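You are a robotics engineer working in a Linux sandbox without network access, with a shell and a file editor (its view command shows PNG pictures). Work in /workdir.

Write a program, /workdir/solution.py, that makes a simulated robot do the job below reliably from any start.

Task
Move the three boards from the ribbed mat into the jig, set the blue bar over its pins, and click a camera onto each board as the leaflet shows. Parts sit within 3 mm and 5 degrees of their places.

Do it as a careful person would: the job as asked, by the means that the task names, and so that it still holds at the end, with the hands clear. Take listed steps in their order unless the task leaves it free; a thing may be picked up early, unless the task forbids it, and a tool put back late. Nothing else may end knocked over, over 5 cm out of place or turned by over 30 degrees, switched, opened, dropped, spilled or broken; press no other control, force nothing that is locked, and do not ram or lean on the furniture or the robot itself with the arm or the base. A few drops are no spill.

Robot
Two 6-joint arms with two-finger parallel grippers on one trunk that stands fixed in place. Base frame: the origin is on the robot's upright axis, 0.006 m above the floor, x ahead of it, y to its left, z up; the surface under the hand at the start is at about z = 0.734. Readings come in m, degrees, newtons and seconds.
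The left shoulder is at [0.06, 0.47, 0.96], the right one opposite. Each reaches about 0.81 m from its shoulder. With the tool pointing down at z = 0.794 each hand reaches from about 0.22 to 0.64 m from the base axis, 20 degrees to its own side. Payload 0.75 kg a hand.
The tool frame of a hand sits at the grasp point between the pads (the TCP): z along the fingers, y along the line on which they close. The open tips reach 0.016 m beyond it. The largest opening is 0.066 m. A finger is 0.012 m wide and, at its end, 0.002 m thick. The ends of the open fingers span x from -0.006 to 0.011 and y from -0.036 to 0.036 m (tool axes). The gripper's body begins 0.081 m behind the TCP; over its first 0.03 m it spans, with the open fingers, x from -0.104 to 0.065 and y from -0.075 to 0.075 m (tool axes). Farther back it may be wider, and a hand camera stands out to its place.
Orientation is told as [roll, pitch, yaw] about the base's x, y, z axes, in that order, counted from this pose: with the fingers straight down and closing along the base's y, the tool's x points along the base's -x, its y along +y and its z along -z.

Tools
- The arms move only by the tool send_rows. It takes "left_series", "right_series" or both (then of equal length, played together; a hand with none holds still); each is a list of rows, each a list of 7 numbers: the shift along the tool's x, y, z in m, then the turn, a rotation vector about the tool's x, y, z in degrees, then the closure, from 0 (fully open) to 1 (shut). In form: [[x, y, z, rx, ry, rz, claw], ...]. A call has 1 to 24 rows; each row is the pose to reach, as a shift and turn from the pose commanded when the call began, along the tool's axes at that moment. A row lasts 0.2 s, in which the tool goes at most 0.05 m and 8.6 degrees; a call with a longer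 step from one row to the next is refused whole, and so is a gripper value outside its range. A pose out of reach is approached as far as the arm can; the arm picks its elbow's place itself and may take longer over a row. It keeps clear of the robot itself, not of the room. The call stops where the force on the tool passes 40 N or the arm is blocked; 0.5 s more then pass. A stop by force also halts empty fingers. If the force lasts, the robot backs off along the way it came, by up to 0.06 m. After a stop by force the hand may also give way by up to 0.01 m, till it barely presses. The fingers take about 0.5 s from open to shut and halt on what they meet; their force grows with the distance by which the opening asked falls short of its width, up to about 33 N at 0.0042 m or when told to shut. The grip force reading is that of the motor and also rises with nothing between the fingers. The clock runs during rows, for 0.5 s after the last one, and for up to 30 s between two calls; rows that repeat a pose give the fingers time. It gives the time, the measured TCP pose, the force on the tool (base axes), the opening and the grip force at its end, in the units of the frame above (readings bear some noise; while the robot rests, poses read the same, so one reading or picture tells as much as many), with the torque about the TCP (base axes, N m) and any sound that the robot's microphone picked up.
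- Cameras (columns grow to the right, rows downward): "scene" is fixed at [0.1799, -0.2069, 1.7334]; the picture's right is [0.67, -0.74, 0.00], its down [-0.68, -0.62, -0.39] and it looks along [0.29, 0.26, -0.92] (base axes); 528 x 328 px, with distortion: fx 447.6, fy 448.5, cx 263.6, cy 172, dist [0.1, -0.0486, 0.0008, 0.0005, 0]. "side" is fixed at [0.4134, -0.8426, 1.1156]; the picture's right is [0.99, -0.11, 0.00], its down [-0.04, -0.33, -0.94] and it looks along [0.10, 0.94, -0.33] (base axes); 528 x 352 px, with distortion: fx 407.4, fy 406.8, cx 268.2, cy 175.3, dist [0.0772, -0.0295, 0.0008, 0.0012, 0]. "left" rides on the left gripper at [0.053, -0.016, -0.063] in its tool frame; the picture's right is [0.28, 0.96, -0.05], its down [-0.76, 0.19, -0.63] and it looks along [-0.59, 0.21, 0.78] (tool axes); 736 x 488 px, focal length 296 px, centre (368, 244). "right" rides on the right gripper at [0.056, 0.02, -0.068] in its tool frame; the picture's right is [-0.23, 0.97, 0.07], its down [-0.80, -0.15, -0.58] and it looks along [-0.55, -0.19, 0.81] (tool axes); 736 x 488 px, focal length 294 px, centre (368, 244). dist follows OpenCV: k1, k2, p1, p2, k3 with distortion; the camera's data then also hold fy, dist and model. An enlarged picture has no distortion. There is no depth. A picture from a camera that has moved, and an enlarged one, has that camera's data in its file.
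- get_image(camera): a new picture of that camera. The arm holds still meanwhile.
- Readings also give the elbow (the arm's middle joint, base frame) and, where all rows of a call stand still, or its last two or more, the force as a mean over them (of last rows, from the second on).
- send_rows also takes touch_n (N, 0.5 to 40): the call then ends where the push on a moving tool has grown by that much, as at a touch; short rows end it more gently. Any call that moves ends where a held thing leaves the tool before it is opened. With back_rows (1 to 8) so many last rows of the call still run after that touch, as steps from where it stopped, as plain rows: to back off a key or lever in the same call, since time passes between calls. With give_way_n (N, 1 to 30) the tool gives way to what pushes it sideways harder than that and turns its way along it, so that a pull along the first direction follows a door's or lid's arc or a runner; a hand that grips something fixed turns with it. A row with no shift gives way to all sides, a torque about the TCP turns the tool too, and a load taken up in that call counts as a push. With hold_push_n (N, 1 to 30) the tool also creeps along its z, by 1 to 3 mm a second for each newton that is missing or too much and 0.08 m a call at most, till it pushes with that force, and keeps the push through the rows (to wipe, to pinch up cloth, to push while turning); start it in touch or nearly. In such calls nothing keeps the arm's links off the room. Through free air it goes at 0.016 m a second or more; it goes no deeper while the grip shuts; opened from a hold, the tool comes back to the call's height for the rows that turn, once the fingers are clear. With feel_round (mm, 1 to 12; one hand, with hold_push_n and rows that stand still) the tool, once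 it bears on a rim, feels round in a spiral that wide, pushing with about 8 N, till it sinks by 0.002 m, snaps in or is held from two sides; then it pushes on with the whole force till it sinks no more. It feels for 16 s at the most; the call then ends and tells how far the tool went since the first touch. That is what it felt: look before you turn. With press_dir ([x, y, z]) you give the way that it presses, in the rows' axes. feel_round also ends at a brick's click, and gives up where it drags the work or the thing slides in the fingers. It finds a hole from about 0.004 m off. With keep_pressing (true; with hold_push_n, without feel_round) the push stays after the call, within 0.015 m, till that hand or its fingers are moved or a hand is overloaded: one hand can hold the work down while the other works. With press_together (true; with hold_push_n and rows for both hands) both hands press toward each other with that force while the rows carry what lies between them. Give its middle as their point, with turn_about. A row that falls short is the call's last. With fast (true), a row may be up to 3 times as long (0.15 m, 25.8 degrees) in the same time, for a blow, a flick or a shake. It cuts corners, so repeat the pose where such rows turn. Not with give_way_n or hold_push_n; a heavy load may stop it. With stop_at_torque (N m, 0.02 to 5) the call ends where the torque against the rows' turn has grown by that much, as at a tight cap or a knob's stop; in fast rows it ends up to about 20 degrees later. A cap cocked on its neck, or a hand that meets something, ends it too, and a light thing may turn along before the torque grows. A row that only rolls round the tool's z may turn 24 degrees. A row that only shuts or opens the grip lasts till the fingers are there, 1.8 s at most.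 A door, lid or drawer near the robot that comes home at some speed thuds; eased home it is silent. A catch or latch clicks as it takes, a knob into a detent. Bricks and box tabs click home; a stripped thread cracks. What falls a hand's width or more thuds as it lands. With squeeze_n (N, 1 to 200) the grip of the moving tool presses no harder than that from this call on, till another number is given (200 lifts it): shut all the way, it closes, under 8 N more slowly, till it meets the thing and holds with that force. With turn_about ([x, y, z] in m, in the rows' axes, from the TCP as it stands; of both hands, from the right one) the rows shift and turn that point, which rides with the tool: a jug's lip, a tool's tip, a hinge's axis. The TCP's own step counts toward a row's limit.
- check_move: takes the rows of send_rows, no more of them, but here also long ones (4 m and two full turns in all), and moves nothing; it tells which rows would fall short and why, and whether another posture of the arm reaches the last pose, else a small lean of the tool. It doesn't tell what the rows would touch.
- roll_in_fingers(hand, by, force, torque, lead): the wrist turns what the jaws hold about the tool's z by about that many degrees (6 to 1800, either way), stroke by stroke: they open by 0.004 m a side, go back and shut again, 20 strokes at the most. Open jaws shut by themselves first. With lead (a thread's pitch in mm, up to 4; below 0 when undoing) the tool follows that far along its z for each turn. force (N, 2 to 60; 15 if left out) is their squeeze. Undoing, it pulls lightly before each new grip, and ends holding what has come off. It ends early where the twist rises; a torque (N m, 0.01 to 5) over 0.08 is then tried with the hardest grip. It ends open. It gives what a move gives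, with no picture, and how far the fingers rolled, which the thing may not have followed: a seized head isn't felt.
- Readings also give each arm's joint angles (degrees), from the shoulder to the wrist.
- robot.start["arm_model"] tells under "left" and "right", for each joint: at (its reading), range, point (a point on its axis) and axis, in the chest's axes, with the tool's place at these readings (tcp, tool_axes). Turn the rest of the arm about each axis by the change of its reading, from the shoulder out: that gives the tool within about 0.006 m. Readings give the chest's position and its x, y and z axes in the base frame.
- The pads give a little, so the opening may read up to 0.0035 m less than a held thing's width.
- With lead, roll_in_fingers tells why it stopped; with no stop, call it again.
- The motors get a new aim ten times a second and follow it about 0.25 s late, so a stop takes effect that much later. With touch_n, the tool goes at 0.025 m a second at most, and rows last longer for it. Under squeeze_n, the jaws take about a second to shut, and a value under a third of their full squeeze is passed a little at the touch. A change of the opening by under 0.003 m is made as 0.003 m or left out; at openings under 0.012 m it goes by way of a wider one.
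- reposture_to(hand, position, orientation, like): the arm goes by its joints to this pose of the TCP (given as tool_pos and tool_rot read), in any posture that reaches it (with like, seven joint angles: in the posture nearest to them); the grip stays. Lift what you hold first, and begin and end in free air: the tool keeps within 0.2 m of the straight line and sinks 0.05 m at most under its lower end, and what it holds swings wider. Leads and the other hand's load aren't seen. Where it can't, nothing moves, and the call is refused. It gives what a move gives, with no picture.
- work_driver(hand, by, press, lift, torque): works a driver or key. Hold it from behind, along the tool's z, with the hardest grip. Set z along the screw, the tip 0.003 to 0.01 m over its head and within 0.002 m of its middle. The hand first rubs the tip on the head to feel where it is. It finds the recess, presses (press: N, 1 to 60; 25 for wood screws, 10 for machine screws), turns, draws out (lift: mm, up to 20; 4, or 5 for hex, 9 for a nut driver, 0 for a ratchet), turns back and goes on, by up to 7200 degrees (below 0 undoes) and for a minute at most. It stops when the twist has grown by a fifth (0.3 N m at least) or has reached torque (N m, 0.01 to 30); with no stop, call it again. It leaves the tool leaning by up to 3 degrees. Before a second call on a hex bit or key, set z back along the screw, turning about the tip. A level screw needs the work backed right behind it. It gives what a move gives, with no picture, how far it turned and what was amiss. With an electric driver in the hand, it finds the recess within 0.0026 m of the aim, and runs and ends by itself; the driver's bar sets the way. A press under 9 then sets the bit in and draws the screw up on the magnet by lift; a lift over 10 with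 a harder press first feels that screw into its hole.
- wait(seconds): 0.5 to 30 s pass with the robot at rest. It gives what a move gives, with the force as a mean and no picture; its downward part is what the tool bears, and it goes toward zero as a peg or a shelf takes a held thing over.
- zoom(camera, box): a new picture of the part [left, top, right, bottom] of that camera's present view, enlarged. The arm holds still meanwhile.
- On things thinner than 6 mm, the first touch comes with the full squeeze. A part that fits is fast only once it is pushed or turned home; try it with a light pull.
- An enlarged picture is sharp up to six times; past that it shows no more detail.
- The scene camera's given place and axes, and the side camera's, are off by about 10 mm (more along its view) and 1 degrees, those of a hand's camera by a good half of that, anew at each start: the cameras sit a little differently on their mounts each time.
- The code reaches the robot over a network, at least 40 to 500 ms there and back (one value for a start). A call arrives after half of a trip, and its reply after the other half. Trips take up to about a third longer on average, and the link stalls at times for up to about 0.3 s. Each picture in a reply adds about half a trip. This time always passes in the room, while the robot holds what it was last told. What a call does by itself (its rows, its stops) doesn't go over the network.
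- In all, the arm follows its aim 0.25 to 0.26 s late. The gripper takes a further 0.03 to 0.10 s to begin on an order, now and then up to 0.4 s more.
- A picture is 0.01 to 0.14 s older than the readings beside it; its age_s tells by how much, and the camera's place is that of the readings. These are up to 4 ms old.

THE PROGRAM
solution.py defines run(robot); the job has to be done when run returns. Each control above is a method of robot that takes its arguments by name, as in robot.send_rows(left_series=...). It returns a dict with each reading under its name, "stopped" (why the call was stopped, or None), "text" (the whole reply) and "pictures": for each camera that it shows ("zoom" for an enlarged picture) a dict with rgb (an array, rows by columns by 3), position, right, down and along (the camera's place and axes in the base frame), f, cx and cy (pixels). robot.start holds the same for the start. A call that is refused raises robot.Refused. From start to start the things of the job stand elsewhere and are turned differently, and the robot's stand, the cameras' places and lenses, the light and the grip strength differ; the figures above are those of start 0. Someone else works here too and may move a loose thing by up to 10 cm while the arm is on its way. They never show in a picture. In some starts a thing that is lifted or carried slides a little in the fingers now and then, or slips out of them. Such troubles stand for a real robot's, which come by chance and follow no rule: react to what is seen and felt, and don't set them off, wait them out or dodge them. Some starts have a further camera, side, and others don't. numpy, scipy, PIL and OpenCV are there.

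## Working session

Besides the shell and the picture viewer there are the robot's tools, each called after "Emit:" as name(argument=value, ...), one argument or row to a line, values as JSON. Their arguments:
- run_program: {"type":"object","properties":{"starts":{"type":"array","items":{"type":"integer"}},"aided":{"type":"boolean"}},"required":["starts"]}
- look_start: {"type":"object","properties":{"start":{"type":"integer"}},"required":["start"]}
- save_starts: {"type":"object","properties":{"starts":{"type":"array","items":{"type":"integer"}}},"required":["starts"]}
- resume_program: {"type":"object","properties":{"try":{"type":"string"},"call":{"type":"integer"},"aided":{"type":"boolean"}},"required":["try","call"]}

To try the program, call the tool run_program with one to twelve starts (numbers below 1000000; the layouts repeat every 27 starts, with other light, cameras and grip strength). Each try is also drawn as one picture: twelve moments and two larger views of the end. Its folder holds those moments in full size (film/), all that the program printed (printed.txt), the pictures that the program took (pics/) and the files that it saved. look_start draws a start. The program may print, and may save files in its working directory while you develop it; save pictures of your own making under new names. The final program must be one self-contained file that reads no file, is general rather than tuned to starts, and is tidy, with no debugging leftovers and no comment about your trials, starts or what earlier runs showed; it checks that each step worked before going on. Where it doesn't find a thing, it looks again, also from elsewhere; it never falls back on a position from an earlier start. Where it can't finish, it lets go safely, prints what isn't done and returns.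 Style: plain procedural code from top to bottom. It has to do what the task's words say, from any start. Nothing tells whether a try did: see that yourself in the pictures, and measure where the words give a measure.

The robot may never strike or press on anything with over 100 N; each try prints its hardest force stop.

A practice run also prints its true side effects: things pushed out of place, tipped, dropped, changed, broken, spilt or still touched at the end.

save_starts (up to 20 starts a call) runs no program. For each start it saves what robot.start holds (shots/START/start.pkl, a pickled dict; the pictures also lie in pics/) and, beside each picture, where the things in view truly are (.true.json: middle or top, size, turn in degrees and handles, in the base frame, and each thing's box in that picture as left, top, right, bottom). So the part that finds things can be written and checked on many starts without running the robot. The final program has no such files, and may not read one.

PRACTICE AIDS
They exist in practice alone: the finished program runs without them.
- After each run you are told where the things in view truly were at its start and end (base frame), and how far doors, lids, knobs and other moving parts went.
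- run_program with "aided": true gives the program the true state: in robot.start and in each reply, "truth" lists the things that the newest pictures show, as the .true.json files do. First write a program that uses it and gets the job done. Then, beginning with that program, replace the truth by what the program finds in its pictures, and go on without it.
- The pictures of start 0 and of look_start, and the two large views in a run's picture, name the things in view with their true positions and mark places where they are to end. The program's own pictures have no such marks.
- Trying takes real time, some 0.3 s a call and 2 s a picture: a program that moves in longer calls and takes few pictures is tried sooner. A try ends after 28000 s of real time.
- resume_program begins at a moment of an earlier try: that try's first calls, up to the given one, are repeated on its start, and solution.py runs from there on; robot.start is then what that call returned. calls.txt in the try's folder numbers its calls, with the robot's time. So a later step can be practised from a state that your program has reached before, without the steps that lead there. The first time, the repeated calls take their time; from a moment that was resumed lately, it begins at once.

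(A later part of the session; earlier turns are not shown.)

```bash
cd /workdir && ls && cat x.py && cat dev.py && cat build.py
```

```text
__pycache__
ba.py
ba_board.py
board1.pkl
board2.pkl
boardC.pkl
boardC2.pkl
board_ref.png
build.py
dbg.py
dev.py
dry.py
e1.py
e2.py
e3.py
ed.py
feas.py
feas2.py
feas3.py
fit_board.py
fit_fing.py
fit_jig.py
fit_mod.py
grips.py
jig0.pkl
jig1.pkl
jigs.pkl
job.py
job_031.py
job_032.py
job_035.py
job_039.py
job_051.py
job_058.py
job_old.py
keep
kp.sh
lg.sh
lib.py
mod1.pkl
mont.py
mot.py
mv.py
nud.npy
nud.py
ov.py
pf2.py
pfit.py
pics
places.pkl
redo.py
reg.py
runs
shots
sm.py
solution.py
start0
stats.py
t.py
t1.py
t2.py
tilt.py
tilt2.py
tilt3.py
v
vis.py
vis_052.py
vis_058.py
x.py
x0.py
x_press.py
def _run(robot):
    cell = restore(robot); bar = things_of(cell, BAR)[0]; bar.pop('grip'); arm = cell['arms']['right']; take_aim(arm)
    cell['things'] = [t for t in cell['things'] if t is not bar]
    global grasp
    g = grasp
    def grasp(cell, arm, *a):
        try: g(cell, arm, *a)
        finally: snap(arm, size=260)
    bring(cell, BAR, ON_PINS, search(cell, BAR, 1, pose((330, -120, 0)), 'right'))


# ======== development hooks
import sys as _sys, pickle as _pickle, os as _os, traceback as _tb, time as _time
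np.set_printoptions(suppress=True, precision=1, linewidth=200)
_n = [0]; _calls = [0]; _os.makedirs('ov', exist_ok=True)
_home_in = home_in
def _draw(view, shape, place, reach):
    im = np.clip(view['rgb'], 0, 255).astype(np.uint8); im[view['open'] == 0] = im[view['open'] == 0] // 2 + np.uint8((40, 0, 0))
    pts, edge, across, found = match_edges(view, shape, place, reach)
    if len(pts):
        at = pixels(view, apply(inv(view['pose']) @ place, pts)); good = found & (abs(((at - edge) * across).sum(1)) < 1.3)
        for (x, y), g in zip(at, good): cv2.circle(im, (int(round(x * 8)), int(round(y * 8))), 10, (0, 255, 0) if g else (255, 0, 255), -1, 16, 3)
    return im
def home_in(view, kind, guess, reach, twist):
    stages = kind['stages']; place, share = _home_in(view, kind, guess, reach, twist); _n[0] += 1; d = inv(guess[0]) @ place
    f = _sys._getframe(); names = []
    while f: names.append(f.f_code.co_name); f = f.f_back
    who = '<'.join([x for x in names[1:7] if x not in ('sight', 'locate', 'run', '_run', 'bring', 'seat_offset', 'check_seat')][:1])
    _log(f"  #{_n[0]} c{_calls[0]} {kind['name']}{kind['width'] if 'righted' in kind else ''} {who} r{reach} q{share:.2f} d{d[:3, 3]} {turn_of(d)}")
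    cv2.imwrite(f'ov/{_n[0]}.jpg', _draw(view, shape_from(apply(inv(place), view['pose'][:3, 3]), stages[-1][0], kind), place, stages[-1][1])[..., ::-1])
    _pickle.dump((dict(view, rgb=cv2.imencode('.png', np.clip(view['rgb'] + .5, 0, 255).astype(np.uint8))[1], open=cv2.imencode('.png', view['open'])[1]), kind if kind['name'] == 'jig' or 'righted' in kind else kind['name'], guess, reach, twist, None, place, share), open(f'ov/{_n[0]}.pkl', 'wb'))
    return place, share
def _log(*a):
    with open('log.txt', 'a') as f: _print(*a, file=f)
_print = print
def print(*a):
    _log(*a)
    if isinstance(a[0], str) and a[0][:1].isupper(): _print(f'c{_calls[0]}', ' '.join(map(str, a)).replace('Trying again, as ', '').replace('arm was stopped: stopped in ', '').replace('; the commanded pose is now the measured one', '')[:100])
_drive = drive; _moves = []
def drive(arm, angles, step, free=True):
    m = dict(side=arm['side'], q0=joints_now(arm), want=np.array(angles), step=step, free=free, aim0=arm['aim'], trim=arm['trim'].copy(), hold='grip' in str([t.keys() for t in _cell.get('things', [])]))
    _drive(arm, angles, step, free); m.update(q1=joints_now(arm), aim1=arm['aim']); _moves.append(m); _pickle.dump(_moves, open('moves.pkl', 'wb'))
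_cell = {}
_set_up = set_up
def set_up(cell):
    global _cell
    _cell = cell; _set_up(cell)
_nudge = nudge
def nudge(arm, goal, free=True):
    d = (goal - arm['hand'])[:3, 3]; _nudge(arm, goal, free)
    _log(f"    nudge c{_calls[0]} {d} miss {(arm['hand'] - goal)[:3, 3]} spare {spare_reach(arm['side'], arm['hand'][None])} F{arm['reply'][arm['side'] + '_contact_force']} w{arm['width']:.1f}")
class _Robot:
    def __init__(s, r): s.r = r; s.start = r.start; s.Refused = r.Refused
    def __getattr__(s, k):
        def call(**kw):
            _calls[0] += 1; rep = getattr(s.r, k)(**kw)
            extra = [l for l in rep['text'].split('\n') if any(w in l.lower() for w in ('sound', 'heard', 'click', 'thud'))]
            if extra or rep.get('stopped'): _log('    !!', _calls[0], extra, rep.get('stopped'))
            return rep
        return call
KINDS = {k['name']: k for k in (BOARD, BAR, CAMERA, JIG, REST)}
def checkpoint(cell, label=''):
    state = dict(cell, jig=None, things=[dict(t, kind=t['kind']['name'], **({'stages': t['kind']['stages'], 'covers': t['kind']['covers']} if t['kind']['name'] == 'jig' else {})) for t in cell['things']],
                 arms={s: {k: v for k, v in a.items() if k not in ('robot', 'lens', 'reply')} | {'lens': {'f': a['lens']['f'], 'centre': a['lens']['centre'], 'shape': a['lens']['open'].shape}} for s, a in cell['arms'].items()})
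    _pickle.dump(state, open(f'state{_calls[0]}.pkl', 'wb')); _log(f'== state {_calls[0]} {label} cpu {_time.process_time():.0f}')
def restore(robot):
    global _cell
    import base64
    cell = _cell = _pickle.loads(base64.b64decode(_STATE)); _calls[0] = _CALL
    for t in cell['things']: t['kind'] = dict(JIG, stages=t.pop('stages'), covers=t.pop('covers')) if 'stages' in t else KINDS[t['kind']]
    for a in cell['arms'].values():
        a['robot'] = robot; a['lens']['open'] = np.ones(a['lens']['shape'], np.uint8)
    cell['jig'] = things_of(cell, JIG)[0]
    reply = robot.wait(seconds=0.5)
    for a in cell['arms'].values(): note(a, reply)
    return cell
_bring = bring
def bring(cell, kind, *a):
    checkpoint(cell, kind['name']); return _bring(cell, kind, *a)
_set_in = set_in
def set_in(cell, *a):
    checkpoint(cell, 'set_in'); return _set_in(cell, *a)
_click_on = click_on
def click_on(cell, *a):
    checkpoint(cell, 'click_on'); return _click_on(cell, *a)
_tamp = tamp
def tamp(cell, *a):
    checkpoint(cell, 'tamp'); return _tamp(cell, *a)
_bring_over = bring_over
def bring_over(cell, arm, thing, seat):
    g = _bring_over(cell, arm, thing, seat); _log('tilt', turn_of(inv(seat) @ g), 'gripforce', arm['reply'][arm['side'] + '_grasp_force'], 'corner', min((apply(thing['grip'], (x, 0, 0)) for x in (-5, 5)), key=lambda p: p[2])); return g
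_run = run
def run(robot):
    t = _time.time()
    try: _run(_Robot(robot))
    except Exception: _log(_tb.format_exc()); _print(_tb.format_exc()[-300:])
    _print('real', round(_time.time() - t), 'cpu', round(_time.process_time()))
_s = [0]
def snap(arm, cam='side', size=110, dz=-20):
    r = arm['robot']; p = r.start['pictures'].get(cam) or r.start['pictures']['scene']; cam = cam if cam in r.start['pictures'] else 'scene'
    v = make_view(p); loc = apply(inv(v['pose']), arm['hand'][:3, 3] + (0, 0, dz)); u = pixels(v, loc); h, w = p['rgb'].shape[:2]
    e = np.array([1, h / w]) * max(size * v['f'] / loc[2], w / 12); c = np.clip(u - e, 0, np.array([w, h]) - 2 * e)
    im = r.zoom(camera=cam, box=[*c.tolist(), *(c + 2 * e).tolist()])['pictures']['zoom']['rgb']; _s[0] += 1
    cv2.imwrite(f'ov/{1000 + _s[0]}.jpg', im[..., ::-1]); _log(f'  snap {1000 + _s[0]}')
TRIES = 12
_seat_offset = seat_offset
def seat_offset(arm, thing, *a):
    d = _seat_offset(arm, thing, *a); _log(_sys._getframe(1).f_code.co_name if 'grip' in thing else 'check', thing['kind']['name'], d[:3, 3], turn_of(d)); return d
_rattle = rattle
def rattle(arm, r):
    z = arm['hand'][:3, 3]; _rattle(arm, r); _log(f"    rattle c{_calls[0]} {r:.1f} moved {arm['hand'][:3, 3] - z}")
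_fit = fit
def fit(sights, *a):
    r = _fit(sights, *a)
    if len(sights) == 2: _log(f'calibrate q{r[1]:.2f}')
    return r
_glide = glide
def glide(arm, *goals):
    z = arm['hand'][:3, 3]; _glide(arm, *goals)
    if _sys._getframe(1).f_code.co_name == 'let_go': _log(f"    out c{_calls[0]} moved {arm['hand'][:3, 3] - z} w{arm['width']:.1f}")
_plan = plan
def plan(cell, thing, seats):
    way = _plan(cell, thing, seats); g = way['grip']
    _log('plan', thing['kind']['name'], thing['place'][:3, 3], f"cost {way['cost']:.1f}", way['side'], f"lean {np.degrees(np.arctan2(g[0, 2], -g[2, 2])):.0f}", 'flip' if g[0, 0] > 0 else 'normal', ('spot', way['spot'][:3, 3].round().tolist(), round(yaw_of(way['spot']))) if 'spot' in way else '')
    return way
_bear_down = bear_down
def bear_down(arm, force):
    z = arm['hand'][:3, 3]; _bear_down(arm, force)
    if force: _log(f"    press c{_calls[0]} {force:.0f} moved {arm['hand'][:3, 3] - z} F{arm['reply'][arm['side'] + '_contact_force']} q{joints_now(arm)[1:3]} w{arm['width']:.1f}")
import sys,base64,re
src=open('vis.py').read()+'\n\n'+open('mot.py').read().replace('from vis import *\n\n','')+'\n\n'+open('job.py').read().replace('from mot import *\n\n','')
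for extra in sys.argv[1:]:
    if extra.endswith('.pkl'): src+=f"\n_STATE = {base64.b64encode(open(extra,'rb').read())!r}\n_CALL = {re.findall('[0-9]+',extra)[-1]}\n"
    else: src+=open(extra).read()
open('solution.py','w').write(src); compile(src,'solution.py','exec'); print(len(src.split('\n')),'lines')
```

```bash
cd /workdir && cat job.py
```

```text
from mot import *

# ---------------------------------------------------------------- the things of the job
# Boxes are x0, x1, y0, y1, z0, z1 in the thing's own frame. A grip is the hand's pose in that frame.


def make_grips(point, leans, flips=(0, 180), headings=(0,)):
    """Grips across the thing's y axis, with the fingers' lowest corner at the point; all is then turned by each heading."""
    return np.array([pose(turn=(0, 0, heading)) @ pose(np.add(point, (corner, 0, abs(corner))), (0, -lean, 0)) @ pose(turn=(0, 0, flip)) @ DOWN
                     for lean, corner in zip(leans, 5 * np.sin(np.radians(leans))) for flip in flips for heading in headings])


def make_tilts(rolls, pitches=(0,), yaws=(0,)):
    return np.array([pose(turn=(0, 0, yaw)) @ pose(turn=(roll, pitch, 0)) for roll, pitch, yaw in product(rolls, pitches, yaws)])


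def laying_out(*steps):
    """A lifted board's printer hangs from its hinge, so the board comes down nose up and backwards to lay it out."""
    return [pose((61 + ahead, 0, height), (0, -tilt, 0)) @ pose((-61, 0, 0)) for ahead, height, tilt in steps]


BOARD = {"name": "board", "stages": [(BOARD_ROUGH, 1.5), (BOARD_FINE, .3)], "tops": (20, 45), "sway": 2, "proof": .6, "apart": 45, "field": 150,
         "boxes": [(-62, 61, -31, 31, -5.5, 4), (61, 130, -41, 41, -5.5, 35), (61, 100, -41, 41, -66, 0)], "foot": 6.3,
         "grips": np.vstack([make_grips((4, .45, -4.2), range(-15, 46, 5)), make_grips((4, .45, -4.2), (-35, -25), flips=(0,))]),
         "width": 61, "opening": WIDEST, "release": WIDEST, "squeeze": 200,
         "take_tilts": make_tilts((-2, 0, 2)), "put_tilts": make_tilts(range(-6, 7, 3)),
         "travel": 145, "way_in": laying_out((25, 62, 15), (0, 42, 8), (0, 24, 0)),
         "way_down": laying_out((70, 80, 15), (30, 52, 15), (0, 31, 0), (0, 15, 0)),
         "grip_play": (1.5, 1), "descent": (12, 7), "play": .6, "probing": 0, "seating": ((7, 2), (7, 4)), "proud": 1.2, "slack": 2}
BAR = {"name": "bar", "stages": [(BAR_EDGES, 2), (BAR_EDGES, .6)], "tops": (17, 45), "sway": .05, "proof": .62, "apart": 100, "field": 200,
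       "boxes": [(-152, 152, -8, 8, -15, 0)], "foot": 17,
       "grips": make_grips((-77, 0, -10), (0, 5, 10), flips=(180,), headings=(0, 180)),
       "width": 16, "opening": 36, "release": 36, "squeeze": 200,
       "take_tilts": make_tilts(range(-15, 16, 5)), "put_tilts": make_tilts(range(-15, 16, 5)),
       "travel": 110, "way_in": [pose((0, 0, 54)), pose((0, 0, 40))], "way_down": [pose((0, 0, 20))],
       "grip_play": (1.5, 1), "descent": (32, 28), "play": .6, "probing": 3, "seating": ((5, 2), (5, 4)), "proud": 5, "slack": 8}
FIRM_BAR = {**BAR, "grips": make_grips((-46, 0, -11), (0, 5, 10), flips=(180,), headings=(0, 180)), "grip_play": (6, 7)}
BAR_ON_SIDE = {**FIRM_BAR, "stages": [(BAR_SIDE_EDGES, 2), (BAR_SIDE_EDGES, .6)], "sway": 1, "width": 12,
               "righted": (FIRM_BAR, pose((0, 6, -8), (-90, 0, 0)))}
BAR_ON_BACK = {**FIRM_BAR, "stages": [(BAR_BACK_EDGES, 2), (BAR_BACK_EDGES, .6)], "sway": 1,
               "righted": (BAR_ON_SIDE, pose((0, 8, -6), (-90, 0, 0)))}
CAMERA = {"name": "camera", "stages": [(MODULE_EDGES, .5), (MODULE_EDGES, .2)], "tops": (9, 28, 47), "sway": 2, "proof": .68, "apart": 25, "field": 70,
          "boxes": [(-17.4, -13.5, -8.1, 3.1, -.3, .9), (-13.5, -4, -3.1, 3.1, -.3, .4), (-4.2, 4.2, -4.2, 4.2, -.3, 4.5)], "foot": .3,
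          "grips": make_grips((0, 0, .8), range(-30, 46, 5)),
          "width": 8.3, "opening": 17, "release": 15, "squeeze": 32,
          "take_tilts": make_tilts((-4, 0, 4), (-5, 0, 5), range(-15, 16, 5)),
          "put_tilts": np.vstack([make_tilts(np.linspace(-4.5, 4.5, 7), (-8, -4, 0, 4), (-1.5, 0, 1.5)), make_tilts(range(-14, 15, 2), (-8, -4, 0))]),
          "travel": 95, "way_in": [pose((0, 0, 28)), pose((0, 0, 14))], "way_down": [pose((0, 0, 18))],
          "grip_play": (1.5, 1), "descent": (7,), "play": .8, "probing": 0, "seating": ((2, 0),), "proud": 2.4, "slack": 1.2}
CAMERA_ON_BOARD = {**CAMERA, "grips": make_grips((0, 0, 1.4), range(-30, 46, 5)), "opening": 13}
JIG = {"name": "jig", "stages": [(JIG_EDGES, 3), (JIG_EDGES, .6)], "posts": JIG_POSTS, "covers": [], "tops": (8,), "sway": 2, "proof": .6, "apart": 100,
       "boxes": [(-106, 106, -156, 156, -8, 21), (-86, -70, 134, 150, 0, 44), (-86, -70, -150, -134, 0, 44)]}
REST = {"name": "module rest", "stages": [(REST_EDGES, 2), (REST_EDGES, .7)], "tops": (15,), "sway": 2, "proof": .82, "apart": 100,
        "boxes": [(-48, 48, -52, 52, -15, 0)]}
ON_LENS = make_grips((0, 0, 4.4), range(20, 51, 5), flips=(180,), headings=range(-60, 61, 15))
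IN_SLOT = [pose((-30, y, 16)) for y in SLOTS]
ON_PINS = [pose((-77.8, 0, 32), (0, 0, turn)) for turn in (90, -90)]
ON_BOARD = pose((46.77, -5.02, 1.35))
PLATFORM = (np.eye(4), (-500, 205, -800, 800, 0, 845))
BEHIND_JIG = (160, 600, -900, 900, 0, 300)
MAT_UNDER_BOARD = (-80, 80, -50, 50, -20, -6)
BENCH_POINTS = [(490, 230), (500, -100), (340, -150), (500, -340), (350, 90), (500, 80), (430, 380), (380, -380), (600, 330), (600, -420)]
DOUBTS = [(0, 0, 0, 0), (12, -10, 0, 0), (12, 10, 0, 0), (30, 0, 5, 0), (30, 0, -5, 0), (30, 0, 0, 5), (30, 0, 0, -5)]
TRAVEL_HEIGHT = 100
TRIES = 16


def corners_of(box):
    return np.array(list(product(box[:2], box[2:4], box[4:])))


def offset_between(a, b):
    """Distance and angle between two poses."""
    return norm((a - b)[:3, 3]), norm(turn_of(inv(a) @ b))


def postures(kind):
    return (BAR, BAR_ON_SIDE, BAR_ON_BACK) if kind["name"] == "bar" else (kind,)


def things_of(cell, kind):
    return [thing for thing in cell["things"] if thing["kind"]["name"] == kind["name"]]


# ---------------------------------------------------------------- planning


def obstacles(cell, but=None):
    return cell["fixed"] + [(thing["place"], box) for thing in cell["things"] if thing is not but for box in thing["kind"]["boxes"]]


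def clearance(places, points, blocks):
    """For each of the places, how near the points that ride on it come to any block."""
    room = np.full(len(places), 100.0)
    for frame, (x0, x1, y0, y1, _, top) in blocks:
        relative = inv(frame) @ places
        x, y, z = np.swapaxes(relative[:, :3, :3] @ points.T + relative[:, :3, 3:], 0, 1)
        room = np.minimum(room, np.max([x0 - x, x - x1, y0 - y, y - y1, z - top], axis=0).min(1))
    return room


def hand_points(opening):
    body = [(x, side * y, -depth) for side in (1, -1)
            for x, y, depth in (*product((28, -28), (15, 30, 45, 60, 75), [80]), (-106, 25, 111), (-85, 25, 118), (56, 28, 72), (66, 28, 88))]
    corners = np.vstack([finger_corners(opening, side, (25, 36, 47, 58, 69)) for side in (1, -1)])
    return np.vstack([body, corners, (corners[::2] + corners[1::2]) / 2])


def outline_points(kind):
    return np.array([(x, y, box[4]) for box in kind["boxes"] for x in np.linspace(*box[:2], 7) for y in np.linspace(*box[2:4], 3)])


def backed_off(hands, height):
    """Hand poses that much higher: the first 30 mm straight up, the rest half way back along the fingers."""
    hands = np.array(hands)
    slant = np.maximum(np.asarray(height) - 30, 0)[..., None] / 2
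    hands[..., :2, 3] += slant * hands[..., :2, 2] / hands[..., 2:3, 2]
    hands[..., 2, 3] += height
    return hands


def aloft(cell, hands, height=TRAVEL_HEIGHT):
    return backed_off(hands, np.maximum(cell["bench"] + height - hands[..., 2, 3], 0))


def strain(cell, side, thing, places, grips, way=()):
    """Grows as taking the thing, or putting it by that way, brings the hand near the arm's limits or other things."""
    kind = thing["kind"]
    stations = [places @ step @ grips for step in (*way[:1], np.eye(4))]
    reach = np.min([spare_reach(side, hands) for hands in stations + [aloft(cell, stations[0], kind["travel"])]], axis=0)
    room = np.min([clearance(hands, hand_points(kind["opening"]), obstacles(cell, thing)) for hands in stations], axis=0)
    return np.exp(np.minimum((12 - reach) / 5, 20)) + np.exp(np.minimum((8 - room) / 4, 20))


def awkwardness(grips):
    """Fingers that stand upright hold best, and a camera that looks straight down sees best."""
    lean, slant = np.degrees(np.arccos(np.clip(-grips[:, 2, :3] @ [[0, -.6], [0, 0], [1, .8]], -1, 1))).T
    return (lean / 40) ** 2 + (slant / 42) ** 4


def eased(cell, side, thing, place, grips, way=()):
    """For each grip, the least strain with the thing at the place, and the slight tilt that gives it."""
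    tilts = thing["kind"]["put_tilts" if way else "take_tilts"]
    costs = np.array([norm(turn_of(tilt) / (3, 6, 2 if way else 6)) ** 2 + strain(cell, side, thing, place @ tilt, grips, way) for tilt in tilts])
    return costs.min(0), tilts[costs.argmin(0)]


def winding(side, hands):
    """The turn of the wrist's last joint, scaled so that a change of it counts as a cost."""
    return joints_for(side, hands.reshape(-1, 4, 4))[:, 5] / 200


def free_spots(cell, thing):
    """Places on the bare bench for the thing, and how cramped each is."""
    kind = thing["kind"]
    spots = np.array([pose((x, y, cell["bench"] + kind["foot"]), (0, 0, yaw))
                      for x in range(250, 480, 20) for y in range(-300, 301, 25) for yaw in range(0, 360, 15)])
    blocks = [block for block in obstacles(cell, thing) if block is not cell["floor"]]
    room = np.min([clearance(spots @ pose((ahead, 0, 0)), outline_points(kind) * (1, 1, 0) - (0, 0, 50), blocks)
                   for ahead in (0, kind["way_down"][0][0, 3] * 0.6)], axis=0)
    free = room >= min(15, room.max())
    elbow_room = clearance(spots[free] @ DOWN, hand_points(WIDEST), [PLATFORM])
    return spots[free], np.exp((30 - room[free]) / 8) + 4 * np.exp(-elbow_room / 35)


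def plan(cell, thing, seats):
    """The best arm and grip for moving the thing, and its seat; or a free spot, if it has to be taken anew there."""
    kind = thing["kind"]
    if "grip" in thing:
        grips, takes = np.array([thing["grip"], *kind["grips"]]), {(thing["side"], 0): 0}
    else:
        grips = kind["grips"]
        takes = {(side, i): cost for side in SHOULDERS
                 for i, cost in enumerate(awkwardness(grips) + eased(cell, side, thing, thing["place"], grips)[0])}
    if "righted" in kind:
        side, i = min(takes, key=takes.get)
        return {"cost": takes[side, i], "side": side, "grip": grips[i]}
    puts, ways = [], []
    for side, seat in product(SHOULDERS, seats):
        goal = cell["jig"]["place"] @ seat
        wound = winding(side, goal @ grips)
        carrying = abs(wound - winding(side, thing["place"] @ grips)) + 6 * thing.get("misses", 0)
        for i, cost in enumerate(awkwardness(grips) + eased(cell, side, thing, goal, grips, kind["way_in"])[0]):
            puts.append((cost, side, i, wound[i]))
            ways.append({"cost": takes.get((side, i), np.inf) + carrying[i] + cost, "side": side, "grip": grips[i], "seat": seat})
    relay_cost = 4 + 4 * thing.get("relays", 0) + 4 * ("grip" in thing)
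    if min(way["cost"] for way in ways) > min(takes.values()) + min(puts)[0] + relay_cost:
        spots, cramped = free_spots(cell, thing)
        onward = np.min([cost + strain(cell, side, thing, spots, grips[i]) + abs(wound - winding(side, spots @ grips[i]))
                         for cost, side, i, wound in sorted(puts)[:5]], axis=0)
        for side, i in sorted(takes, key=takes.get)[:8]:
            carrying = abs(winding(side, spots @ grips[i]) - winding(side, thing["place"] @ grips[i]))
            costs = takes[side, i] + carrying + strain(cell, side, thing, spots, grips[i], kind["way_down"]) + cramped + onward
            ways.append({"cost": relay_cost + costs.min(), "side": side, "grip": grips[i], "spot": spots[costs.argmin()]})
    return min(ways, key=lambda way: way["cost"])


# ---------------------------------------------------------------- moving about


def travel(cell, arm, goal, height=TRAVEL_HEIGHT, load=()):
    """Takes the hand to the goal at travel height, turning it round in the open if need be."""
    side = arm["side"]
    if arm["hand"][2, 3] < cell["bench"] + height - 15:
        withdraw(cell, arm, height)
    start, routes = arm["hand"], []
    for spin in (0, 1, -1):
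        routes.append(direct := between(start, goal, 30, spin))
        for skip in (0, len(direct) // 4):
            turning = np.array(direct[skip:len(direct) - skip])
            turning[:, :2, 3] = 390, 0.6 * SHOULDERS[side][1]
            routes.append([*between(start, turning[0], 30), *turning[1:], *between(turning[-1], goal, 30)])
    points = np.vstack([hand_points(arm["width"]), *load])

    def merit(route):
        hands = np.array([start, *route])
        jump = abs(np.diff(joints_for(side, hands), axis=0)).max()
        return min(10, spare_reach(side, hands[1:]).min(), clearance(hands[1:], points, cell["fixed"]).min(), 40 - jump) - len(route) / 20

    drive(arm, joints_for(side, np.array(max(routes, key=merit))), 45)


def withdraw(cell, arm, height):
    glide(arm, raised(arm["hand"], 30), aloft(cell, arm["hand"], max(height, arm["hand"][2, 3] + 31 - cell["bench"])))


def park(cell, arm):
    place = pose((300, 1.1 * SHOULDERS[arm["side"]][1], 950)) @ DOWN
    if offset_between(arm["hand"], place)[0] > 30:
        travel(cell, arm, place)


def use(cell, side):
    """The arm of that side, with the other one out of its way."""
    park(cell, cell["arms"][OTHER[side]])
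    return cell["arms"][side]


def lower(arm, distance, step):
    """Lowers the hand till it bears on something; tells whether it does."""
    start = arm["hand"]
    while start[2, 3] - arm["hand"][2, 3] < distance:
        height = arm["hand"][2, 3]
        nudge(arm, raised(start, height - start[2, 3] - step), free=False)
        if height - arm["hand"][2, 3] < step / 2:
            return True
    return False


# ---------------------------------------------------------------- looking


def hide_thing(view, thing):
    for box in thing["kind"]["boxes"]:
        hide(view, apply(thing["place"], corners_of(box)))


def sight(arm, kind, guesses, reach, twist, cover=None):
    """Looks closely for a thing near the guesses; gives its pose and how well it was made out."""
    edges = kind["stages"][-1][0]
    view = look(arm, apply(guesses[0], np.vstack([edges[:, :3] + np.max(reach) * corner for corner in corners_of((-1, 1, -1, 1, 0))])))
    if cover:
        hide_thing(view, cover)
    return home_in(view, kind, guesses, reach, twist)


def locate(arm, thing, reach, twist=4, cover=None, guesses=()):
    """Brings the thing's place up to date; the wider the reach, the more its height and tilt are in doubt too."""
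    doubts = [pose((0, 0, height), (roll, pitch, 0)) for least, height, roll, pitch in DOUBTS if np.max(reach) >= least]
    place, share = sight(arm, thing["kind"], guesses or thing["place"] @ doubts, reach, twist, cover)
    if share < thing["kind"]["proof"] - 0.2:
        raise Mishap(f"the {thing['kind']['name']} was not seen where it was expected")
    thing["place"] = place
< truncated lines 274-423 >
...etween(grip, bar["grip"])[1] > 4:
        glide(arm, start)
        let_go(arm, bar)
        bar["kind"] = FIRM_BAR


def turn_over(cell, arm, bar):
    """Gives a fallen bar a quarter turn in the air, where the other hand takes it from above."""
    taker, (kind, turn) = cell["arms"][OTHER[arm["side"]]], bar["kind"]["righted"]
    giving = inv(turn) @ bar["grip"]
    grip = next(grip for grip in kind["grips"] if grip[0, 3] * giving[0, 3] < 0)
    meeting = pose((400, 0, cell["bench"] + 170), (0, 0, 90 + 90 * np.sign(giving[1, 2] * SHOULDERS[arm["side"]][1])))
    carry(cell, arm, bar, meeting @ inv(turn))
    check_hold(arm, bar)
    held = dict(bar)
    bar.update(kind=kind, place=bar["place"] @ turn)
    try:
        grasp(cell, taker, bar, grip)
    except Mishap:
        bar.update(held)
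        set_opening(taker, WIDEST)
        glide(taker, raised(taker["hand"], 70))
        raise
    set_opening(arm, kind["release"])
    glide(arm, arm["hand"] @ pose((0, 0, -70)))


def carry(cell, arm, thing, goal):
    kind, grip = thing["kind"], thing["grip"]
    travel(cell, arm, aloft(cell, goal @ grip, kind["travel"]), kind["travel"], [apply(inv(grip), outline_points(kind))])


def let_go(arm, thing):
    """Beside a snapped camera the fingers have little room and would lift its board, so they first slide out backwards."""
    bear_down(arm, 0)
    grip = thing.pop("grip")
    thing.update(place=arm["hand"] @ inv(grip), misses=0)
    if snapped(arm):
        loosen(arm)
        for back in (9, 12, 15):
            if (grip - inv(thing["place"]) @ arm["hand"])[0, 3] < 6:
                glide(arm, thing["place"] @ pose((-back, 0, -3)) @ grip)
    else:
        set_opening(arm, thing["kind"]["release"])
    glide(arm, raised(arm["hand"], 30))


def set_down(cell, arm, thing, spot):
    way = thing["kind"]["way_down"]
    carry(cell, arm, thing, spot @ way[0])
    glide(arm, *(spot @ step @ thing["grip"] for step in way))
    if not lower(arm, 40, 5):
        raise Mishap("the bench was not felt")
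    let_go(arm, thing)
    thing["relays"] = thing.get("relays", 0) + 1


def snapped(arm):
    return "snap" in arm["heard"]


def seat_offset(arm, thing, jig, seat, reach):
    """How the thing lies to its seat, both seen from where the hand stands."""
    if "grip" in thing:
        check_hold(arm, thing)
    else:
        locate(arm, thing, reach)
    locate(arm, jig, reach, 2 + reach / 5, thing)
    return inv(jig["place"] @ seat) @ thing["place"]


def on_seat(cell, arm, thing, seat):
    """Tells whether the thing is seen to lie on its seat by itself."""
    thing["place"] = cell["jig"]["place"] @ seat
    set_opening(arm, WIDEST)
    try:
        offset = seat_offset(arm, thing, cell["jig"], seat, 16)
    except Mishap:
        return False
    return norm(offset[:2, 3]) < 2.5 and offset[2, 3] < min(thing["kind"]["proud"] + 0.8, 3) and norm(turn_of(offset)) < 4


def check_seat(cell, arm, thing, seat):
    if not on_seat(cell, arm, thing, seat):
        raise Mishap(f"the {thing['kind']['name']} is not seen on its seat")


def press_home(arm, thing, jig, seat, vigour):
    """Presses the held thing down; tells whether it is seen to touch its seat."""
    kind = thing["kind"]
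    for force, radius in kind["seating"]:
        bear_down(arm, vigour * force)
        if radius:
            rattle(arm, vigour * radius)
        offset = seat_offset(arm, thing, jig, seat, 3)
        lowest = apply(offset, corners_of(kind["boxes"][0]) * (.8, .8, 0))[:, 2].min()
        if snapped(arm) or lowest < kind["proud"] and max(norm(offset[:2, 3]), abs(yaw_of(offset)) / 2.2) < vigour * kind["slack"]:
            return True
    return False


def click(arm, forces):
    """Presses harder and harder till a camera's plug is heard to snap in."""
    for force in forces:
        if not snapped(arm):
            bear_down(arm, force)


def tamp(cell, arm, camera):
    """Presses a camera that lies on its socket home with the shut fingers, from where the arm can press best."""
    grip = ON_LENS[np.argmin(awkwardness(ON_LENS) + strain(cell, arm["side"], camera, camera["place"], ON_LENS))]
    approach(cell, arm, camera, grip)
    set_opening(arm, 0)
    touch(arm, plumb(arm, camera["place"], grip))
    click(arm, (5, 10, 15, 20, 26, 32))
    bear_down(arm, 0)
    glide(arm, raised(arm["hand"], 30))
    if not snapped(arm):
        raise Mishap("the camera did not snap in")


def tilted_seat(cell, thing, seat):
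    """The seat, tilted where that brings it within the arm's reach."""
    return seat @ eased(cell, thing["side"], thing, cell["jig"]["place"] @ seat, thing["grip"][None], thing["kind"]["way_in"])[1][0]


def lookout(cell, arm, thing, place):
    """Where to carry the thing, near the place, so that it and the fingers leave much of the jig in view."""
    jig, view = cell["jig"], blank_view(arm)
    hide_thing(view, thing)
    shifts, shown = np.array(list(product((0, -40, -80), range(-80, 81, 40), [0]))), []
    hands = aloft(cell, np.array([pose(shift) @ place @ thing["grip"] for shift in shifts]), thing["kind"]["travel"])
    for camera in hands @ arm["mount"]:
        edges = shape_from(apply(inv(jig["place"]), camera[:3, 3]), jig["kind"]["stages"][0][0], jig["kind"])
        shown.append(count_shown({**view, "pose": camera}, jig["place"], edges))
    merits = np.minimum(shown, 300) - norm(shifts, axis=1) / 2 + 10 * np.minimum(spare_reach(arm["side"], hands), 5)
    return pose(shifts[np.argsort(-merits)[2 * thing.get("misses", 0) % 7]]) @ place


def bring_over(cell, arm, thing, seat):
    """Carries the held thing to just above its seat, unless it all but lies there; gives the seat as the hand can reach it."""
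    kind, jig = thing["kind"], cell["jig"]
    if offset_between(jig["place"] @ seat, thing["place"])[0] < 35:
        distance, angle = offset_between(np.eye(4), seat_offset(arm, thing, jig, seat, 32))
        if distance < 9 and angle < 20:
            return tilted_seat(cell, thing, seat)
    carry(cell, arm, thing, lookout(cell, arm, thing, jig["place"] @ tilted_seat(cell, thing, seat) @ kind["way_in"][0]))
    seat_offset(arm, thing, jig, seat, 32 + 10 * thing.get("misses", 0))
    goal = tilted_seat(cell, thing, seat)
    carry(cell, arm, thing, jig["place"] @ goal @ kind["way_in"][0])
    for steps, reach in (kind["way_in"][:1], 14), (kind["way_in"][1:], 8):
        glide(arm, *(plumb(arm, jig["place"], goal @ step @ thing["grip"]) for step in steps))
        seat_offset(arm, thing, jig, seat, reach)
    return goal


def hover(arm, thing, jig, seat, goal):
    """Brings the held thing to just above the goal, guided by the hand's camera."""
    kind = thing["kind"]
    for height in kind["descent"]:
        close_in(arm, plumb(arm, jig["place"], raised(goal, height) @ thing["grip"]), kind["play"] + (height - kind["descent"][-1]) / 5, 2)
        seat_offset(arm, thing, jig, seat, 2)


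def ease_off(arm, thing):
    bear_down(arm, 0)
    glide(arm, raised(arm["hand"], thing["kind"]["descent"][0]))


def land(arm, thing, jig, seat, goal):
    """Sets the held thing on its seat; each time that it misses or sticks, with more vigour and, for the bar, shifted lengthwise."""
    for vigour, probe in (1, 0), (1.2, 1), (1.4, -1), (1.6, 0):
        aim = goal @ pose((probe * thing["kind"]["probing"], 0, 0))
        hover(arm, thing, jig, seat, aim)
        nudge(arm, plumb(arm, jig["place"], raised(aim, -0.5) @ thing["grip"]), free=False)
        if press_home(arm, thing, jig, seat, vigour):
            return
        ease_off(arm, thing)
    raise Mishap(f"the {thing['kind']['name']} does not go home")


def set_in(cell, arm, thing, seat):
    land(arm, thing, cell["jig"], seat, bring_over(cell, arm, thing, seat))
    let_go(arm, thing)


def click_on(cell, arm, camera, seat):
    """Presses the held camera into its socket. Fingers that can't stand square to the board lay it there and press it from above."""
    jig, goal = cell["jig"], bring_over(cell, arm, camera, seat)
    camera["kind"] = CAMERA_ON_BOARD
    if abs(turn_of(goal)[0]) < 5:
        land(arm, camera, jig, seat, goal)
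        click(arm, (8, 13, 18))
        if snapped(arm):
            return let_go(arm, camera)
        ease_off(arm, camera)
        seat_offset(arm, camera, jig, seat, 4)
    hover(arm, camera, jig, seat, goal)
    close_in(arm, plumb(arm, jig["place"], raised(goal, 4) @ camera["grip"]), 0.8, 0.6)
    let_go(arm, camera)
    check_seat(cell, arm, camera, seat)
    tamp(cell, arm, camera)


def deliver(cell, arm, thing, way):
    """Takes the held thing along the planned way; tells whether that has put it on its seat."""
    if "seat" in way:
        (click_on if thing["kind"]["name"] == "camera" else set_in)(cell, arm, thing, way["seat"])
        check_seat(cell, arm, thing, way["seat"])
    elif "spot" in way:
        set_down(cell, arm, thing, way["spot"])
    else:
        turn_over(cell, arm, thing)
    return "seat" in way


def recover(cell, arm, thing):
    """Gets the hand clear after a mishap and looks for the thing if it is lost; gives a list of what there is to go on with."""
    kind = thing["kind"]
    if "grip" in thing and (snapped(arm) or not holds(arm, thing)):
        let_go(arm, thing)
    withdraw(cell, arm, kind["travel"])
    take_aim(arm)
    if "grip" in thing:
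        thing.update(place=arm["hand"] @ inv(thing["grip"]), misses=thing.get("misses", 0) + 1)
    if "grip" in thing or snapped(arm):
        return [thing]
    cell["things"] = [other for other in cell["things"] if other is not thing]
    return search(cell, kind, 1, thing["place"], arm["side"])


def bring(cell, kind, seats, chosen=()):
    """Brings the handiest thing of the kind to one of the seats, by way of the bench if no one grip suits both ends.

    Gives the thing, and whether it was seen on its seat: a camera that has snapped in is never taken off again."""
    upset = False
    for _ in range(TRIES):
        try:
            if upset:
                chosen = recover(cell, arm, thing)
                if snapped(arm):
                    break
            things, upset = chosen or [thing for thing in things_of(cell, kind) if "seat" not in thing], False
            if not things:
                survey(cell, [(kind, len(things_of(cell, kind)) + 1)], BENCH_POINTS, 2 * kind["field"])
                continue
            way, thing = min(((plan(cell, thing, seats), thing) for thing in things), key=lambda pair: pair[0]["cost"])
            arm, upset = use(cell, way["side"]), True
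            arm["heard"] = ""
            if way["cost"] > 1e5:
                raise Mishap(f"the {kind['name']} is out of reach")
            if "grip" not in thing:
                grasp(cell, arm, thing, way["grip"])
                if thing["kind"] is BAR:
                    heft(arm, thing)
            seated = "grip" in thing and deliver(cell, arm, thing, way)
            chosen, upset = [thing], False
            if seated:
                break
        except Mishap as mishap:
            print("Trying again, as", mishap)
    else:
        raise Mishap(f"no {kind['name']} could be put in its place")
    thing["seat"] = way["seat"]
    return thing, not upset


def load_jig(jig, thing, added):
    """A seated thing hides some of the jig's edges, while the added ones, its own, from now on help to find the jig."""
    kind, seen = jig["kind"], inv(jig["place"]) @ thing["place"]
    thing["seat"] = seat = pose((*seen[:2, 3], thing["seat"][2, 3]), (0, 0, yaw_of(seen)))
    jig["kind"] = {**kind, "covers": kind["covers"] + [(seat, box) for box in thing["kind"]["boxes"]],
                   "stages": [(np.vstack([edges, moved(more, seat)]), min(grain, 2)) for (edges, grain), more in zip(kind["stages"], added)]}


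# ---------------------------------------------------------------- the job


def set_up(cell):
    for arm in cell["arms"].values():
        take_aim(arm)
        park(cell, arm)
    for side, arm in cell["arms"].items():
        if not calibrate(arm) and not any(calibrate(overlook(cell, side, point, 200)) for point in np.array(BENCH_POINTS[:5])):
            raise Mishap(f"the {side} fingers were not made out")
    if not survey(cell, [(BOARD, 3), (JIG, 1), (BAR, 1), (REST, 1)], BENCH_POINTS, 300):
        raise Mishap("not all things were found")
    cell["jig"] = things_of(cell, JIG)[0]
    cell["bench"] = np.mean([thing["place"][2, 3] - thing["kind"]["tops"][0] for thing in cell["things"]])
    cell["floor"] = (np.eye(4), (-2000, 2000, -2000, 2000, 0, cell["bench"]))
    cell["fixed"] += [cell["floor"], (cell["jig"]["place"], BEHIND_JIG)]
    cell["fixed"] += [(pose((ahead, 0, 0)) @ board["place"], MAT_UNDER_BOARD) for board in things_of(cell, BOARD) for ahead in (0, 60)]


def work(cell, undone):
    for seat in IN_SLOT[sum("seat" in board for board in things_of(cell, BOARD)):]:
        load_jig(cell["jig"], bring(cell, BOARD, [seat])[0], (BOARD_ROUGH, np.vstack([BOARD_ROUGH, BOARD_FINE])))
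        undone.pop(0)
    if "seat" not in things_of(cell, BAR)[0]:
        load_jig(cell["jig"], bring(cell, BAR, ON_PINS)[0], (BAR_EDGES[::3], BAR_EDGES[:0]))
        undone.pop(0)
    if not things_of(cell, CAMERA):
        search(cell, CAMERA, 4, things_of(cell, REST)[0]["place"])
    boards = sorted(things_of(cell, BOARD), key=lambda board: -board["seat"][1, 3])
    for board in boards:
        board["kind"] = {**BOARD, "covers": [(inv(board["seat"]) @ things_of(cell, BAR)[0]["seat"], BAR["boxes"][0])]}
    for number, board in list(enumerate(boards, 1))[sum("seat" in camera for camera in things_of(cell, CAMERA)):]:
        camera, seen = bring(cell, CAMERA, [board["seat"] @ ON_BOARD])
        if seen:
            undone.remove(f"camera {number}")
        if not on_seat(cell, cell["arms"][camera["side"]], board, board["seat"]):
            undone.append(f"board {number}")
            bring(cell, BOARD, [board["seat"]], [board])
            undone.pop()


def clear_hands(cell):
    """Puts down what is still held and takes both hands out of the way."""
    for thing in cell["things"]:
        if "grip" in thing:
            spots, cramped = free_spots(cell, thing)
            costs = cramped + strain(cell, thing["side"], thing, spots, thing["grip"], thing["kind"]["way_down"])
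            set_down(cell, cell["arms"][thing["side"]], thing, spots[costs.argmin()])
    for arm in cell["arms"].values():
        park(cell, arm)


def run(robot):
    cell = {"arms": {side: make_arm(robot, side) for side in SHOULDERS}, "things": [], "bench": 740.0, "fixed": [PLATFORM]}
    undone = ["board 1", "board 2", "board 3", "the bar", "camera 1", "camera 2", "camera 3"]
    try:
        set_up(cell)
        work(cell, undone)
    except Mishap as mishap:
        print("Giving up, as", mishap)
    try:
        clear_hands(cell)
    except Mishap as mishap:
        print("The hands are not clear, as", mishap)
    print("Not done: " + ", ".join(undone) if undone else "Done.")
```

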